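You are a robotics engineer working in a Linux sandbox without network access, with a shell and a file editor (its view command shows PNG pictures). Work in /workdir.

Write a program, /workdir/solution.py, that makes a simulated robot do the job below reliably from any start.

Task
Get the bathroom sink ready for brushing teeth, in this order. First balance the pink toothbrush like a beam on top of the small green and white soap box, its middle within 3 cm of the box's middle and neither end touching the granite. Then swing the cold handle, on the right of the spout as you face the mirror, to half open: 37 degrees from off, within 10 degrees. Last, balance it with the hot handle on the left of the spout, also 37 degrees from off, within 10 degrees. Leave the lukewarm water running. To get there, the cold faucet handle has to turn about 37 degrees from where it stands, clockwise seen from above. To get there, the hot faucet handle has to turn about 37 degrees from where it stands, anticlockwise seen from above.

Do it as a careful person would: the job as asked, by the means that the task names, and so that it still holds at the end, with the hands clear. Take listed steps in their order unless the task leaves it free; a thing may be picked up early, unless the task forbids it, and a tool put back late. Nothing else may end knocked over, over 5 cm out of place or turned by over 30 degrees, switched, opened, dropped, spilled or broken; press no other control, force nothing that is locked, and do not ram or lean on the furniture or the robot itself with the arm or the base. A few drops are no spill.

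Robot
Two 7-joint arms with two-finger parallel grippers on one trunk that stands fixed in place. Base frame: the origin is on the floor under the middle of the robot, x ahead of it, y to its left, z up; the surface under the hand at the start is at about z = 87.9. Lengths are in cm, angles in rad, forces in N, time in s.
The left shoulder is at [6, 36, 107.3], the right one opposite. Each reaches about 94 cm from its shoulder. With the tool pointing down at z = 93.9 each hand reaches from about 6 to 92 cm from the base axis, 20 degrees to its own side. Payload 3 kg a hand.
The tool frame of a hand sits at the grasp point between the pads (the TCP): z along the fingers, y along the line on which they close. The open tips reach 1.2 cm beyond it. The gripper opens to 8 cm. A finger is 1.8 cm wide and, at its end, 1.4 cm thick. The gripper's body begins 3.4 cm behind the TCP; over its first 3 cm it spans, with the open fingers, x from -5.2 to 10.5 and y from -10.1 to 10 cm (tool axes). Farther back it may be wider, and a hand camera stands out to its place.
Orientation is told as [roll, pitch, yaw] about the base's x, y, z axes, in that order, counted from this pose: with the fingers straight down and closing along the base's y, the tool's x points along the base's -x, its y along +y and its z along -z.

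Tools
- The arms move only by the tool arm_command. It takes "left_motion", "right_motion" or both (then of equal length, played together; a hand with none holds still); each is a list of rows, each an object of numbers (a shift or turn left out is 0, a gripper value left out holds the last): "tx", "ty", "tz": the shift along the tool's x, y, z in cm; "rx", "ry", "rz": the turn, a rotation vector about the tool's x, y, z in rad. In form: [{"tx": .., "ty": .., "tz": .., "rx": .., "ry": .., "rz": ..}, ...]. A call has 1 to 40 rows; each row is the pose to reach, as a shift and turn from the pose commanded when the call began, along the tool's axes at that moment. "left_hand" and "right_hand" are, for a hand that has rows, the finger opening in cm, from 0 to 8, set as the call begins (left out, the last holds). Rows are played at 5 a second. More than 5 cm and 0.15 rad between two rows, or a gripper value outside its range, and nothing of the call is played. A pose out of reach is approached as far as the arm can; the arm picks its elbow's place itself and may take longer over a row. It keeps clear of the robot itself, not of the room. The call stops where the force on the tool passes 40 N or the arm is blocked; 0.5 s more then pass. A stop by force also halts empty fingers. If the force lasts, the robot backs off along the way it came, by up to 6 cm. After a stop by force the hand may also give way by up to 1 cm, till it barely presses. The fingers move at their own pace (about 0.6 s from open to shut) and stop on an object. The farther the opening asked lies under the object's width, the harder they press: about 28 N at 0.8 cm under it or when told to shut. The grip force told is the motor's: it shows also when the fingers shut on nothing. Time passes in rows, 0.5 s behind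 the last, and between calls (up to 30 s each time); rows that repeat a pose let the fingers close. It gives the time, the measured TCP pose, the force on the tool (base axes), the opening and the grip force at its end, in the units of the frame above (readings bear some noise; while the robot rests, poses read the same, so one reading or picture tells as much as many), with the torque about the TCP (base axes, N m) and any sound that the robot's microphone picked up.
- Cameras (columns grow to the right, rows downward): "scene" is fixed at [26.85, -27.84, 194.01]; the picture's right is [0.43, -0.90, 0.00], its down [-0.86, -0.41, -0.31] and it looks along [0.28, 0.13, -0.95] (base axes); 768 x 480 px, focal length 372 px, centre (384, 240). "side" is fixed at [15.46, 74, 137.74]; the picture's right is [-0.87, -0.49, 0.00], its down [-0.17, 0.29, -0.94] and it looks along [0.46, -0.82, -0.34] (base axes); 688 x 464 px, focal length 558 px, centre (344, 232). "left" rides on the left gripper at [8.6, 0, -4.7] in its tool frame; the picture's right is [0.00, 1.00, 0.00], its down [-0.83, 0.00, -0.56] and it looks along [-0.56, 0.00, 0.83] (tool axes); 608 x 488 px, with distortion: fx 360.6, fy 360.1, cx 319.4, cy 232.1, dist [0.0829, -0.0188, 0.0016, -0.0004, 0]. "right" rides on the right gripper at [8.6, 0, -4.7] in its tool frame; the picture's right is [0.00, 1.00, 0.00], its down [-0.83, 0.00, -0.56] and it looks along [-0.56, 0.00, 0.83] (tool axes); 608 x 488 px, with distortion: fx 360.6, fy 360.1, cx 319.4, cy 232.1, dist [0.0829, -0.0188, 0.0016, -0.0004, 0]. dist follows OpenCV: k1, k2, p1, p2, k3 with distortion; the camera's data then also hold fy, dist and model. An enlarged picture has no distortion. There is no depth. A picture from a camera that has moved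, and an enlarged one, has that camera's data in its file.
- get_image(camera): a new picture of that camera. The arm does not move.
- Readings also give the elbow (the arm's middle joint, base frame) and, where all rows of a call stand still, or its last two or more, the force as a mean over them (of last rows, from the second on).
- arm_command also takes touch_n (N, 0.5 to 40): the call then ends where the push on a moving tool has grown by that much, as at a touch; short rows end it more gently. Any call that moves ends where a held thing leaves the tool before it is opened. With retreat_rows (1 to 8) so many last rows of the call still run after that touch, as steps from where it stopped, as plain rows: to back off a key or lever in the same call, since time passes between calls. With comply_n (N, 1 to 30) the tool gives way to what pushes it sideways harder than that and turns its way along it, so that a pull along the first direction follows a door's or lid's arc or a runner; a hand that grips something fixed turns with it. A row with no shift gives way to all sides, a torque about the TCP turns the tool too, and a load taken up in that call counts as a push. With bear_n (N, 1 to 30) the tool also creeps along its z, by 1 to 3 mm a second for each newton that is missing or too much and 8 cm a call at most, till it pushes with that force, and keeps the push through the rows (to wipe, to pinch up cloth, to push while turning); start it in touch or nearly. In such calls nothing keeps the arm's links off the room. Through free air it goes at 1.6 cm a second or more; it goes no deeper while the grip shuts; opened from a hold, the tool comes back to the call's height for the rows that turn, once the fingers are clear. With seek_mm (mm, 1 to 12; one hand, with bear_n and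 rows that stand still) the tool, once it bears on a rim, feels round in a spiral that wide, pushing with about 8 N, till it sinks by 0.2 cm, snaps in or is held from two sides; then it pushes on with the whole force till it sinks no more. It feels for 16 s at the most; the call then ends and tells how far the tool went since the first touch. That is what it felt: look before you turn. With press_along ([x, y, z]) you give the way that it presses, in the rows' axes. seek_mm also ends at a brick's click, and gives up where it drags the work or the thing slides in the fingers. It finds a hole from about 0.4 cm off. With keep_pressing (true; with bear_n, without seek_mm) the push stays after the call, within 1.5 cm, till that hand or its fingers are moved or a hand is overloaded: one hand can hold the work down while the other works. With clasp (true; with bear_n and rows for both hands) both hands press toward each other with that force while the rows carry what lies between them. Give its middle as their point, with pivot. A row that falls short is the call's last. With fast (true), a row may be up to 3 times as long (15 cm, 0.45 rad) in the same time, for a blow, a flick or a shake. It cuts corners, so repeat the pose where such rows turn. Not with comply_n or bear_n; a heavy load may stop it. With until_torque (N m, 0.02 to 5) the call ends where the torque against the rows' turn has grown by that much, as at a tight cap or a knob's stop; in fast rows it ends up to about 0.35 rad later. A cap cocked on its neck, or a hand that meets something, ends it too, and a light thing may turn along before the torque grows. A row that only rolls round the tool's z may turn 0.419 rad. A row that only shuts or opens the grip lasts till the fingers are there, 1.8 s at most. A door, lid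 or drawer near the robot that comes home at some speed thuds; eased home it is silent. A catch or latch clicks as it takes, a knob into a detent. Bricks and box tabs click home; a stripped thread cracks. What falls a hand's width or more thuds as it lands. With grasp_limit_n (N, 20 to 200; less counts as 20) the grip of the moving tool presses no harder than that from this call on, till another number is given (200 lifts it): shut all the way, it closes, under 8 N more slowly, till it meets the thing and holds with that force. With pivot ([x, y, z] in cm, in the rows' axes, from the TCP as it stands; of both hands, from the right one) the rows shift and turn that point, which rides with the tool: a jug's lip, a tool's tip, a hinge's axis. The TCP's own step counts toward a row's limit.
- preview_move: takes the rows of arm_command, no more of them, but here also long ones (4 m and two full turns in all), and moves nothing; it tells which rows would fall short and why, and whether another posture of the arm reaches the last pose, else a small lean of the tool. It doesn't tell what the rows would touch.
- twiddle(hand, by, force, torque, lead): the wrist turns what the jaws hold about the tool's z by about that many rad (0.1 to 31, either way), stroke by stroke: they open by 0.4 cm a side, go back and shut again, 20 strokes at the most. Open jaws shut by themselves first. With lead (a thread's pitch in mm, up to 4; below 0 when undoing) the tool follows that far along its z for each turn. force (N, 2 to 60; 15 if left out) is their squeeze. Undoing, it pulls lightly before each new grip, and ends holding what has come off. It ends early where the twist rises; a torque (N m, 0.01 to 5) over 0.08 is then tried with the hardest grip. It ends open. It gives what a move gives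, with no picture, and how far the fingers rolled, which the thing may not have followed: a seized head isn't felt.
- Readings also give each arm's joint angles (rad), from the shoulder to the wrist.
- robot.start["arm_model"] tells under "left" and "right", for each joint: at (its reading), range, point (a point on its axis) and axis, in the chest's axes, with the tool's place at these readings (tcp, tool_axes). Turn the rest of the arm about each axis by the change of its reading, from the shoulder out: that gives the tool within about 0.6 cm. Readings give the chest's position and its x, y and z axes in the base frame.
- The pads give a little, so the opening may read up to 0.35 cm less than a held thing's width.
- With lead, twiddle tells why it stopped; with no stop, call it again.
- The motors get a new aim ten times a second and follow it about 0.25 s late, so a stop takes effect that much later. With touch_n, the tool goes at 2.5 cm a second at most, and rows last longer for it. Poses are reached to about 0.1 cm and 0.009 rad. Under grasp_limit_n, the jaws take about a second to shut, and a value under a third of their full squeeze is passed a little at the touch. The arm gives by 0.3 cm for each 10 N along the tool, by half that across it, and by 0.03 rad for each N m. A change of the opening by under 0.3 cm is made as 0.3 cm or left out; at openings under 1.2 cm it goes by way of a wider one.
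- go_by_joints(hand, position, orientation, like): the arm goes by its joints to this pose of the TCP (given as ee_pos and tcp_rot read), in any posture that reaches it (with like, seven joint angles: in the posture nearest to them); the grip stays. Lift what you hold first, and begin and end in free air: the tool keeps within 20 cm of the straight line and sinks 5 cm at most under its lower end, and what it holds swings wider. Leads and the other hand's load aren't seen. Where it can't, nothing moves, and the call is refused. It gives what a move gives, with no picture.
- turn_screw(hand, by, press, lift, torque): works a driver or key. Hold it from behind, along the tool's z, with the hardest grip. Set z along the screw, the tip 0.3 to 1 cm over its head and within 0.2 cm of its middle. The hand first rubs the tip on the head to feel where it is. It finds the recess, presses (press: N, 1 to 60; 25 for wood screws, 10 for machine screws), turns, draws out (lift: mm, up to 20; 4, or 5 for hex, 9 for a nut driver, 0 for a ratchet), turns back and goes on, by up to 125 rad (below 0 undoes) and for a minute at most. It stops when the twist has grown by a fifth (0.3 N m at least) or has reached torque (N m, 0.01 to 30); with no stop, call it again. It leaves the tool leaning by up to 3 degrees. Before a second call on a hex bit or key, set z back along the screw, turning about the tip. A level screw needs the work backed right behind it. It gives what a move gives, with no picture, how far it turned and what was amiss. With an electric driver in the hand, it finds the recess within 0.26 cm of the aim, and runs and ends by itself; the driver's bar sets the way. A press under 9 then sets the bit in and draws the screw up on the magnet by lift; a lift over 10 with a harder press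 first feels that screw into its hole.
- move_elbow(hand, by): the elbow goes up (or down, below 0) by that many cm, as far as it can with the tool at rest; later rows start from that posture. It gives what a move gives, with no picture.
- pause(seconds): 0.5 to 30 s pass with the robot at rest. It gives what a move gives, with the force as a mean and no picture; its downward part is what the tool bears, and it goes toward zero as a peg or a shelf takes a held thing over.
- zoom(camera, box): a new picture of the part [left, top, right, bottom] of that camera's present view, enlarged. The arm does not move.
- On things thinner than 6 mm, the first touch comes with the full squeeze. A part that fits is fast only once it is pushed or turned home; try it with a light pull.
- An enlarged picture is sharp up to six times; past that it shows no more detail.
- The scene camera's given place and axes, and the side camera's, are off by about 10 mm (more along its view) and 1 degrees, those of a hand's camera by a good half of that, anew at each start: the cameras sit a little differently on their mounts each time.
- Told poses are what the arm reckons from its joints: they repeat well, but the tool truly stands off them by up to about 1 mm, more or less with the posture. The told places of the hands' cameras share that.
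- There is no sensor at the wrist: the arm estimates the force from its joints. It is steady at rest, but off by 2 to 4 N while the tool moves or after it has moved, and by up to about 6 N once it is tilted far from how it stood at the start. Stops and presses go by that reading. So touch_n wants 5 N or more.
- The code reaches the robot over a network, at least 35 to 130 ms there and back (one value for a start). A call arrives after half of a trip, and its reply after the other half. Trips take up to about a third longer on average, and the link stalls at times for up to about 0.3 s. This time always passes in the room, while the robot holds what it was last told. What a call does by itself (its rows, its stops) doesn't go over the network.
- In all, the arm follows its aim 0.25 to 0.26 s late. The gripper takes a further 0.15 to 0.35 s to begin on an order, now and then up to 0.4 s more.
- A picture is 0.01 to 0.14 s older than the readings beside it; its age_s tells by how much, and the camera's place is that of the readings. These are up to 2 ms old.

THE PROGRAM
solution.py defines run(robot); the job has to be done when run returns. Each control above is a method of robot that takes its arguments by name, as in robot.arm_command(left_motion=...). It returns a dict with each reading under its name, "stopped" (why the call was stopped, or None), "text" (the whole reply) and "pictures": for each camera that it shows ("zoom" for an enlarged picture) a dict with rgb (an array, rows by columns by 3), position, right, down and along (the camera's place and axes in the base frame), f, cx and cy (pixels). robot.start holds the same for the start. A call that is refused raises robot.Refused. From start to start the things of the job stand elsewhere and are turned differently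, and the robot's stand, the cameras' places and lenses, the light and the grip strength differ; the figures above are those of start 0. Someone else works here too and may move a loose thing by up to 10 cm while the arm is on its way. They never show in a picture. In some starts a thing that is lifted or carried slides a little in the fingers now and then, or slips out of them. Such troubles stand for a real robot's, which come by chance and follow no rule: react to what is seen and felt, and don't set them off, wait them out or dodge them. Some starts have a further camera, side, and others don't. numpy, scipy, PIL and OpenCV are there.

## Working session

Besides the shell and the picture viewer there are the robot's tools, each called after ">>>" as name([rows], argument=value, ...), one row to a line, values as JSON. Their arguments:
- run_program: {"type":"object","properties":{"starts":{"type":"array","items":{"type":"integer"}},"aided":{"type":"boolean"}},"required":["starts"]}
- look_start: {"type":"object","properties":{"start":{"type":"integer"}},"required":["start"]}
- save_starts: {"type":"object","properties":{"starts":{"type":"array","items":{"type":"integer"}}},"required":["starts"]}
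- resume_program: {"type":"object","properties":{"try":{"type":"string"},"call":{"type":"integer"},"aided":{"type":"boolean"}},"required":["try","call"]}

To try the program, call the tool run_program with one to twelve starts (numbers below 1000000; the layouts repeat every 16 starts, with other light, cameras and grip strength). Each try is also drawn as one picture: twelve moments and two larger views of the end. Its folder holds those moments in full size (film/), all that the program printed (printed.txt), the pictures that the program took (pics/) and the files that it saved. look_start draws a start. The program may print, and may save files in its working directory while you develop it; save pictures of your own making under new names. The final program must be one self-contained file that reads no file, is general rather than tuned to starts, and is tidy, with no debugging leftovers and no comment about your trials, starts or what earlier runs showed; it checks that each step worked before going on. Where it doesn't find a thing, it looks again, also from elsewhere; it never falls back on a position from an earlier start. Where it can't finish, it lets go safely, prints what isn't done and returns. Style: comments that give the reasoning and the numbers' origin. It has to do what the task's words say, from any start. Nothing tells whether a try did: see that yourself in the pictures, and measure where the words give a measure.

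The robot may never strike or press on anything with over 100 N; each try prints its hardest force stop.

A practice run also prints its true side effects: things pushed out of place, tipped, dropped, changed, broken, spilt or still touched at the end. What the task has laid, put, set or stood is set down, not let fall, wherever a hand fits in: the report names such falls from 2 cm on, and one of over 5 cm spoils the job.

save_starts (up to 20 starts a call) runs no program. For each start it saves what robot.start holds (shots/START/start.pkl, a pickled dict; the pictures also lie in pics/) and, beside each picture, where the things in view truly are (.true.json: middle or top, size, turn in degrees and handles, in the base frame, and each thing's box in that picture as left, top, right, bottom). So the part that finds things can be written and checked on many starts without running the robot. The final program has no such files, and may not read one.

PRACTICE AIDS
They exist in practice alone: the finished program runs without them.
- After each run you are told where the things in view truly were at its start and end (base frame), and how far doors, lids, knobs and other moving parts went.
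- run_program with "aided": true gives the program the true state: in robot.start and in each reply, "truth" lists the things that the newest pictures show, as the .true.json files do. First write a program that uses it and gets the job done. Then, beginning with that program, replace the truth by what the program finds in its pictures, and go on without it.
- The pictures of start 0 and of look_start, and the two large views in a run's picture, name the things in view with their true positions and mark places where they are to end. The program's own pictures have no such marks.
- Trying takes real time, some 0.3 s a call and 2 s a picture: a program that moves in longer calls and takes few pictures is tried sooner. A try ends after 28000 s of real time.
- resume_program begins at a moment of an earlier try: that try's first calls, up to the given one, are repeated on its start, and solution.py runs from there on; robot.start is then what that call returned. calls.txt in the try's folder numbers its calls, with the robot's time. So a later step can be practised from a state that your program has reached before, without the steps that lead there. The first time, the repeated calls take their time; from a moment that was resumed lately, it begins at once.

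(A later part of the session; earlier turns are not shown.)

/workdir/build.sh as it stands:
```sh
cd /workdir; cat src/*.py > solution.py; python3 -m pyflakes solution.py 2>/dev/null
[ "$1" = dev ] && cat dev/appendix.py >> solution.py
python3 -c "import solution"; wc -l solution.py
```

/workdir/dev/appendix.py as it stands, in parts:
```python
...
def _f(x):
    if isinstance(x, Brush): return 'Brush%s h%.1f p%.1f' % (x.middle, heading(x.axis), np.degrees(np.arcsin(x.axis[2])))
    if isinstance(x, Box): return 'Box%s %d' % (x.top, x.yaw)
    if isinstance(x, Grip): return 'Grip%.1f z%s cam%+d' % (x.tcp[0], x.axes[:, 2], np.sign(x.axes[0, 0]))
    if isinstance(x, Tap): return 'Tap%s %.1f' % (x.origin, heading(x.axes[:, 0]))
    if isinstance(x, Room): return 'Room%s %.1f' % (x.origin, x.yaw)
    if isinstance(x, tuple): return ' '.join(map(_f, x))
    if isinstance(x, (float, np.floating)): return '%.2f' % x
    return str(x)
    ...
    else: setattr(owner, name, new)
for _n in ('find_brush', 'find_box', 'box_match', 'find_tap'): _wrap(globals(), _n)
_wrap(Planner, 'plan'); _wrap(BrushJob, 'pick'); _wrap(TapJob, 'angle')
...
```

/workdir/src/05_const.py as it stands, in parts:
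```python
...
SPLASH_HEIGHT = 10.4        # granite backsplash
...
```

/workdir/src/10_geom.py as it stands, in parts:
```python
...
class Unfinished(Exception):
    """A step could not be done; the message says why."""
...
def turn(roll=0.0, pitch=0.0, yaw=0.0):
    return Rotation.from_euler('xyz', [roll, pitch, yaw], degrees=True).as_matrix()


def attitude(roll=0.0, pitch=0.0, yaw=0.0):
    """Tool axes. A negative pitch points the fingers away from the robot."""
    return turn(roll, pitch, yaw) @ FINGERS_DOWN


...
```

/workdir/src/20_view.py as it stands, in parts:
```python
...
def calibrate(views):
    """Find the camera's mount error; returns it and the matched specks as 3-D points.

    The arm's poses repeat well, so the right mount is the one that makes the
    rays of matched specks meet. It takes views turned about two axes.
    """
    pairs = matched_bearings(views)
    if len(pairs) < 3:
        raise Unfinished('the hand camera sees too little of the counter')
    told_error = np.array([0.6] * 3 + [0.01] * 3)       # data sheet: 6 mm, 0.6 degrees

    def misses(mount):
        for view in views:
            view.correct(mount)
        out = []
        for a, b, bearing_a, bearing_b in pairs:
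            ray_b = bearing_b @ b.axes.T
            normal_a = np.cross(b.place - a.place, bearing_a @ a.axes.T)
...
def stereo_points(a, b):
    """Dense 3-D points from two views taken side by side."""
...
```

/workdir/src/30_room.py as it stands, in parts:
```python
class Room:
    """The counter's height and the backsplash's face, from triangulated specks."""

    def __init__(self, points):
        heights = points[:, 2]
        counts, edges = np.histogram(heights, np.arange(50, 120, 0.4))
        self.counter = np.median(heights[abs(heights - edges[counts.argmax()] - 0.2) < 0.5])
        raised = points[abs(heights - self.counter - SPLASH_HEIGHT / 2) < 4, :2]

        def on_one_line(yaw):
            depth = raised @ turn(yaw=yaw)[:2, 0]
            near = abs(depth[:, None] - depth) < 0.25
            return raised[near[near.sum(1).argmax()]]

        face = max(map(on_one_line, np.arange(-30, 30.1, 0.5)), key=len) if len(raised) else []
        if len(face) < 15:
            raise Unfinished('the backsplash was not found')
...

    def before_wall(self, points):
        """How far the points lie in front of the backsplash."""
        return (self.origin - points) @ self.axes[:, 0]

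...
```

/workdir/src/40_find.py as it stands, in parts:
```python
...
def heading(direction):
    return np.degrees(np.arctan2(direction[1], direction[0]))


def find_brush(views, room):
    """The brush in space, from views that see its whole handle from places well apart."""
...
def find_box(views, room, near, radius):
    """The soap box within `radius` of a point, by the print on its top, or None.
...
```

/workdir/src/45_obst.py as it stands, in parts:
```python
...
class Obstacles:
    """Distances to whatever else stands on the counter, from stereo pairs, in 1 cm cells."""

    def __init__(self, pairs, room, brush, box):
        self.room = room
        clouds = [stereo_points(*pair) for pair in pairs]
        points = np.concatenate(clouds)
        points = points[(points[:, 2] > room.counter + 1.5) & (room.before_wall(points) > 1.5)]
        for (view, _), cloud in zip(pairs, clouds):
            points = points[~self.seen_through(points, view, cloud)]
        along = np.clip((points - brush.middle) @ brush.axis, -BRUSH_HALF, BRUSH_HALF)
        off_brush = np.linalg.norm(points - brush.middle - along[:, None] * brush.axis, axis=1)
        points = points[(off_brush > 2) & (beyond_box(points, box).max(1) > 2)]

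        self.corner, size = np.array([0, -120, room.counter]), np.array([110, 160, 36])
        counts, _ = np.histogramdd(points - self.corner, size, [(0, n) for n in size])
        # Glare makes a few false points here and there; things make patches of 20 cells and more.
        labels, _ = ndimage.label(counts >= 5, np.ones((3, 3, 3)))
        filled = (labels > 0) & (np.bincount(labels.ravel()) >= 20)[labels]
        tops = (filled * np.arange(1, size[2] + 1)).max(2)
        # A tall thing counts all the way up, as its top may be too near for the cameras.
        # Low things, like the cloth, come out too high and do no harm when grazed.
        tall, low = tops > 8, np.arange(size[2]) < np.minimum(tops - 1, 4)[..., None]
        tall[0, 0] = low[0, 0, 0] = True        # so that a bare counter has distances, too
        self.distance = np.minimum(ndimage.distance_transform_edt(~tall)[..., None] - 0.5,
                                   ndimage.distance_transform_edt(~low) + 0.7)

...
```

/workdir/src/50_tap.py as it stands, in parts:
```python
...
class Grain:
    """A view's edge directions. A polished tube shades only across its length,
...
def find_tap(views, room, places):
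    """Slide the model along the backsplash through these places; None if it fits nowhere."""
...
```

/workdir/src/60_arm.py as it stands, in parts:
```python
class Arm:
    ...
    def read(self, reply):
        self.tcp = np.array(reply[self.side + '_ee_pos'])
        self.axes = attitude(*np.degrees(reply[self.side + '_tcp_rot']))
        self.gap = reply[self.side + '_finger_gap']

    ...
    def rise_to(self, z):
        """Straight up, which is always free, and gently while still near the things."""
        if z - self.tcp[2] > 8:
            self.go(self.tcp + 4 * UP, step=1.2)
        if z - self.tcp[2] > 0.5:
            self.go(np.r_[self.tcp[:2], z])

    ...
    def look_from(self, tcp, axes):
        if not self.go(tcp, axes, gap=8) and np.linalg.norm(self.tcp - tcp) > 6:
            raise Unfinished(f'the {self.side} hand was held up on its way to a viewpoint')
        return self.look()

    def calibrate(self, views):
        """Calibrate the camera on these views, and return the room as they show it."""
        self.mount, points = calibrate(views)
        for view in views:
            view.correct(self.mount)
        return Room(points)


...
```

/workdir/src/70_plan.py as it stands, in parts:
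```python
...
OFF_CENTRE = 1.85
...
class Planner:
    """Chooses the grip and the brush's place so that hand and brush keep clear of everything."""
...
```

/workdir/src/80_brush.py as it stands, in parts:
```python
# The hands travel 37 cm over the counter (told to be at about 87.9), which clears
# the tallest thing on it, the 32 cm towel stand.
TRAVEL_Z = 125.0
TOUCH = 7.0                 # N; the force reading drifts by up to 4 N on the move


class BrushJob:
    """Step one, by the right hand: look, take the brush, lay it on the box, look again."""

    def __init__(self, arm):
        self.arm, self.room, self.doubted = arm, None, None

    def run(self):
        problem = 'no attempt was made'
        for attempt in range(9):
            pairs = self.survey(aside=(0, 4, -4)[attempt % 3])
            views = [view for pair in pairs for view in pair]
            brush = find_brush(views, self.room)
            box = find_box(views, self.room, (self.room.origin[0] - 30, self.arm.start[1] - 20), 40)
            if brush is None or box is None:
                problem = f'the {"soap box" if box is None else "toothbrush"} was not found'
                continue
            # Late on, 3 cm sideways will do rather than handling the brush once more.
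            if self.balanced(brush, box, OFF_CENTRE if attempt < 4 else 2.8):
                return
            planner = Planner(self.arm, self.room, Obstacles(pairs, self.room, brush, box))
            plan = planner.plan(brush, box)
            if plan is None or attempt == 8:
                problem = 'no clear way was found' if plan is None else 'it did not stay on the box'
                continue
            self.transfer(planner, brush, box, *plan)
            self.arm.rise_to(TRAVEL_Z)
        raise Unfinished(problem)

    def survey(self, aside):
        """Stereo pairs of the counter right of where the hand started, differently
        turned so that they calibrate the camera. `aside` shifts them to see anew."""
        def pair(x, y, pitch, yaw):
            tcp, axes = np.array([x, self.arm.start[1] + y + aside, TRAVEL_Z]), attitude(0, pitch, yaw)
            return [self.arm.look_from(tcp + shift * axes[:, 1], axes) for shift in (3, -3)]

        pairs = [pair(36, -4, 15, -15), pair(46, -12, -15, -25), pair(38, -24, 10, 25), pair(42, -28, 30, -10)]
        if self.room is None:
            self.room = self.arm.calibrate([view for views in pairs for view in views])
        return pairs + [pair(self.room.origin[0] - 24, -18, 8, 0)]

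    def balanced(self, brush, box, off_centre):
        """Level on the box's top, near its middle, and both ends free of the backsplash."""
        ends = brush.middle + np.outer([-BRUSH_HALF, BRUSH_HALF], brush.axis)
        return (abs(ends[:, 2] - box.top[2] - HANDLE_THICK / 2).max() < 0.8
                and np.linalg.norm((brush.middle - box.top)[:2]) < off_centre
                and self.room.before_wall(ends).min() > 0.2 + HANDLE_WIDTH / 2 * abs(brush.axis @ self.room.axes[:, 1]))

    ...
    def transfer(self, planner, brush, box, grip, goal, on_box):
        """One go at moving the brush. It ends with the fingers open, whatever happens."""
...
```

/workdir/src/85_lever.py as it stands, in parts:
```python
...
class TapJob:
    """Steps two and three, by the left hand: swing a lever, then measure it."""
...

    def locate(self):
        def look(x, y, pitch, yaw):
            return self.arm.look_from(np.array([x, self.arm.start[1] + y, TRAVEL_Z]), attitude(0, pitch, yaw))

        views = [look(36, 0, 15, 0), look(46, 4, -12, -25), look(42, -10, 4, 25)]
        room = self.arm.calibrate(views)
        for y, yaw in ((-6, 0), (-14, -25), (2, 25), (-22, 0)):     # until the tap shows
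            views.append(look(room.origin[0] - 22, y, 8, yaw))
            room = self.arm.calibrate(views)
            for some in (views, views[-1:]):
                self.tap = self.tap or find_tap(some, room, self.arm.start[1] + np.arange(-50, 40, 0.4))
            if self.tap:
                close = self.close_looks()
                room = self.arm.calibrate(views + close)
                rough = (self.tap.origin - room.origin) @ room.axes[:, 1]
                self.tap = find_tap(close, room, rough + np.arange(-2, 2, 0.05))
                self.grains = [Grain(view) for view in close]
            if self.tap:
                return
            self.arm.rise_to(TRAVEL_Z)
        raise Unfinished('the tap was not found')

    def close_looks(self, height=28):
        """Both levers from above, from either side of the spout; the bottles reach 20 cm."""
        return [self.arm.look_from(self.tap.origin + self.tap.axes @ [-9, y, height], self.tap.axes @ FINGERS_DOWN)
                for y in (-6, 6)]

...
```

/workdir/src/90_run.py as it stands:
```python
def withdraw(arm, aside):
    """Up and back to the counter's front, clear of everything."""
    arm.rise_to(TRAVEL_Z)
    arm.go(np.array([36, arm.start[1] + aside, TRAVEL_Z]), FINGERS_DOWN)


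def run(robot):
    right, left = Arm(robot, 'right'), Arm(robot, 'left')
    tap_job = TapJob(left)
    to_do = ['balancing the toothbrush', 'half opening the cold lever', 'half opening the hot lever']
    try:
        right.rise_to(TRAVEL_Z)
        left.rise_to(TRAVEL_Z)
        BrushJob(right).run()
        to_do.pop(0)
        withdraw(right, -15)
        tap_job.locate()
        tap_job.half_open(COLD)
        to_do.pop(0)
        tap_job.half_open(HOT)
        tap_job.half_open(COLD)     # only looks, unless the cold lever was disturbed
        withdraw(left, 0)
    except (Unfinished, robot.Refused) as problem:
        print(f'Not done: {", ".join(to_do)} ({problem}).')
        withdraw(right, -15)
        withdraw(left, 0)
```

```bash
cd /workdir; python3 - <<'EOF'
s=open('src/20_view.py').read()
s=s.replace("""    if len(pairs) < 3:
        raise Unfinished('the hand camera sees too little of the counter')
""","""    if len(pairs) < 3:
        return np.zeros(6), np.empty((0, 3))
""")
open('src/20_view.py','w').write(s)

s=open('src/30_room.py').read()
a=s.index("class Room:");b=s.index("    def before_wall")
s=s[:a]+'''class Room:
    """The counter's height and the backsplash's face."""

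    def __init__(self, counter, wall_x, yaw):
        self.counter = counter
        self.origin = np.array([wall_x, 0, counter])
        self.axes = turn(yaw=yaw)                   # towards the wall, to the left, up

'''+s[b:]
s=s.rstrip('\n')+'''


def find_room(points):
    """The level that holds the most specks, and the upright plane that does; or None."""
    if len(points) < 200:
        return None
    heights = points[:, 2]
    counts, edges = np.histogram(heights, np.arange(50, 120, 0.4))
    counter = np.median(heights[abs(heights - edges[counts.argmax()] - 0.2) < 0.5])
    raised = points[abs(heights - counter - SPLASH_HEIGHT / 2) < 4, :2]

    def on_one_line(yaw):
        depth = raised @ turn(yaw=yaw)[:2, 0]
        near = abs(depth[:, None] - depth) < 0.25
        return raised[near[near.sum(1).argmax()]]

    face = max(map(on_one_line, np.arange(-30, 30.1, 0.5)), key=len) if len(raised) else []
    if len(face) < 30:
        return None
    slope, wall_x = np.polyfit(face[:, 1], face[:, 0], 1)
    return Room(counter, wall_x, -np.degrees(np.arctan(slope)))


'''
open('src/30_room.py','w').write(s)

s=open('src/60_arm.py').read()
s=s.replace('''    def calibrate(self, views):
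        """Calibrate the camera on these views, and return the room as they show it."""''','''    def stereo_look(self, x, aside, pitch, yaw):
        """Two views 6 cm apart from the travel height, `aside` cm left of the hand's start."""
        tcp, axes = np.array([x, self.start[1] + aside, TRAVEL_Z]), attitude(0, pitch, yaw)
        return [self.look_from(tcp + shift * axes[:, 1], axes) for shift in (3, -3)]

    def calibrate(self, views):
        """Calibrate the camera on these views; returns the room as they show it, or None."""''')
s=s.replace("        return Room(points)","        return find_room(points)")
s='''# The hands travel 37 cm over the counter (told to be at about 87.9), which clears
# the tallest thing on it, the 32 cm towel stand.
TRAVEL_Z = 125.0
TOUCH = 7.0                 # N; the force reading drifts by up to 4 N on the move


'''+s
open('src/60_arm.py','w').write(s)

s=open('src/80_brush.py').read()
s=s[s.index("class BrushJob"):]
a=s.index("    def run(self)");b=s.index("    def balanced(")
s=s[:a]+'''    def run(self):
        problem = 'the counter and its backsplash were not found'
        for attempt in range(ATTEMPTS + 1):     # the last one only looks
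            views = self.survey(aside=(0, 4, -4)[attempt % 3])
            if self.room is None:
                continue
            brush = find_brush(views, self.room)
            box = find_box(views, self.room, (self.room.origin[0] - 30, self.arm.start[1] - 20), 40)
            if brush is None or box is None:
                problem = f'the {"soap box" if box is None else "toothbrush"} was not found'
                continue
            # Late on, 3 cm sideways will do rather than handling the brush once more.
            if self.balanced(brush, box, OFF_CENTRE if attempt < ATTEMPTS / 2 else 2.8):
                return
            planner = Planner(self.arm, self.room, Obstacles(views, self.room, brush, box))
            plan = planner.plan(brush, box)
            problem = 'no clear way was found' if plan is None else 'it does not lie on the box'
            if plan and attempt < ATTEMPTS:
                self.transfer(planner, brush, box, *plan)
                self.arm.rise_to(TRAVEL_Z)
        raise Unfinished(problem)

    def survey(self, aside):
        """Stereo pairs of the counter right of where the hand started, differently
        turned so that they calibrate the camera. `aside` shifts them to see anew."""
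        arm, views = self.arm, []
        for x, y, pitch, yaw in ((36, -4, 15, -15), (46, -12, -15, -25), (38, -24, 10, 25), (42, -28, 30, -10)):
            views += arm.stereo_look(x, y + aside, pitch, yaw)
        room = self.room or arm.calibrate(views)
        if room:                # and one near the wall, now that its place is known
            views += arm.stereo_look(room.origin[0] - 24, aside - 18, 8, 0)
            self.room = self.room or arm.calibrate(views)
        return views

'''+s[b:]
s="ATTEMPTS = 8                # the brush may be moved, slip out or need a second grip\n\n\n"+s
open('src/80_brush.py','w').write(s)

s=open('src/45_obst.py').read()
s=s.replace("""    def __init__(self, pairs, room, brush, box):
        self.room = room
        clouds = [stereo_points(*pair) for pair in pairs]
""","""    def __init__(self, views, room, brush, box):
        self.room = room
        clouds = list(map(stereo_points, views[::2], views[1::2]))
""").replace("for (view, _), cloud in zip(pairs, clouds):","for view, cloud in zip(views[::2], clouds):")
open('src/45_obst.py','w').write(s)

s=open('src/85_lever.py').read()
a=s.index("    def locate(self)");b=s.index("    def close_looks(")
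s=s[:a]+'''    def locate(self, wall_x):
        """Find the tap from the travel height, then more exactly from close by."""
        arm, views = self.arm, []
        for station in ((36, 0, 15, 0), (46, 4, -12, -25), (42, -10, 4, 25)):     # to calibrate
            views += arm.stereo_look(*station)
        places = arm.start[1] + np.arange(-50, 40, 0.4)
        for aside, yaw in ((-6, 0), (-14, -25), (2, 25), (-22, 0)):     # until the tap shows
            views += arm.stereo_look(wall_x - 22, aside, 8, yaw)
            room = arm.calibrate(views)
            self.tap = room and (find_tap(views, room, places) or find_tap(views[-2:], room, places))
            if self.tap:
                close = self.close_looks()
                room = arm.calibrate(views + close) or room
                rough = (self.tap.origin - room.origin) @ room.axes[:, 1]
                self.tap = find_tap(close, room, rough + np.arange(-2, 2, 0.05))
                self.grains = [Grain(view) for view in close]
            if self.tap:
                return
            arm.rise_to(TRAVEL_Z)
        raise Unfinished('the tap was not found')

'''+s[b:]
open('src/85_lever.py','w').write(s)
s=open('src/90_run.py').read()
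s=s.replace("    tap_job = TapJob(left)\n","    brush_job, tap_job = BrushJob(right), TapJob(left)\n").replace("BrushJob(right).run()","brush_job.run()").replace("tap_job.locate()","tap_job.locate(brush_job.room.origin[0])")
open('src/90_run.py','w').write(s)
s=open('dev/appendix.py').read()
s=s.replace("'Room%s %.1f' % (x.origin, x.yaw)","'Room%s %.1f' % (x.origin, heading(x.axes[:, 0]))").replace("'box_match', 'find_tap')","'box_match', 'find_tap', 'find_room')")
open('dev/appendix.py','w').write(s)
EOF
sh build.sh dev
```

```text
1072 solution.py
```

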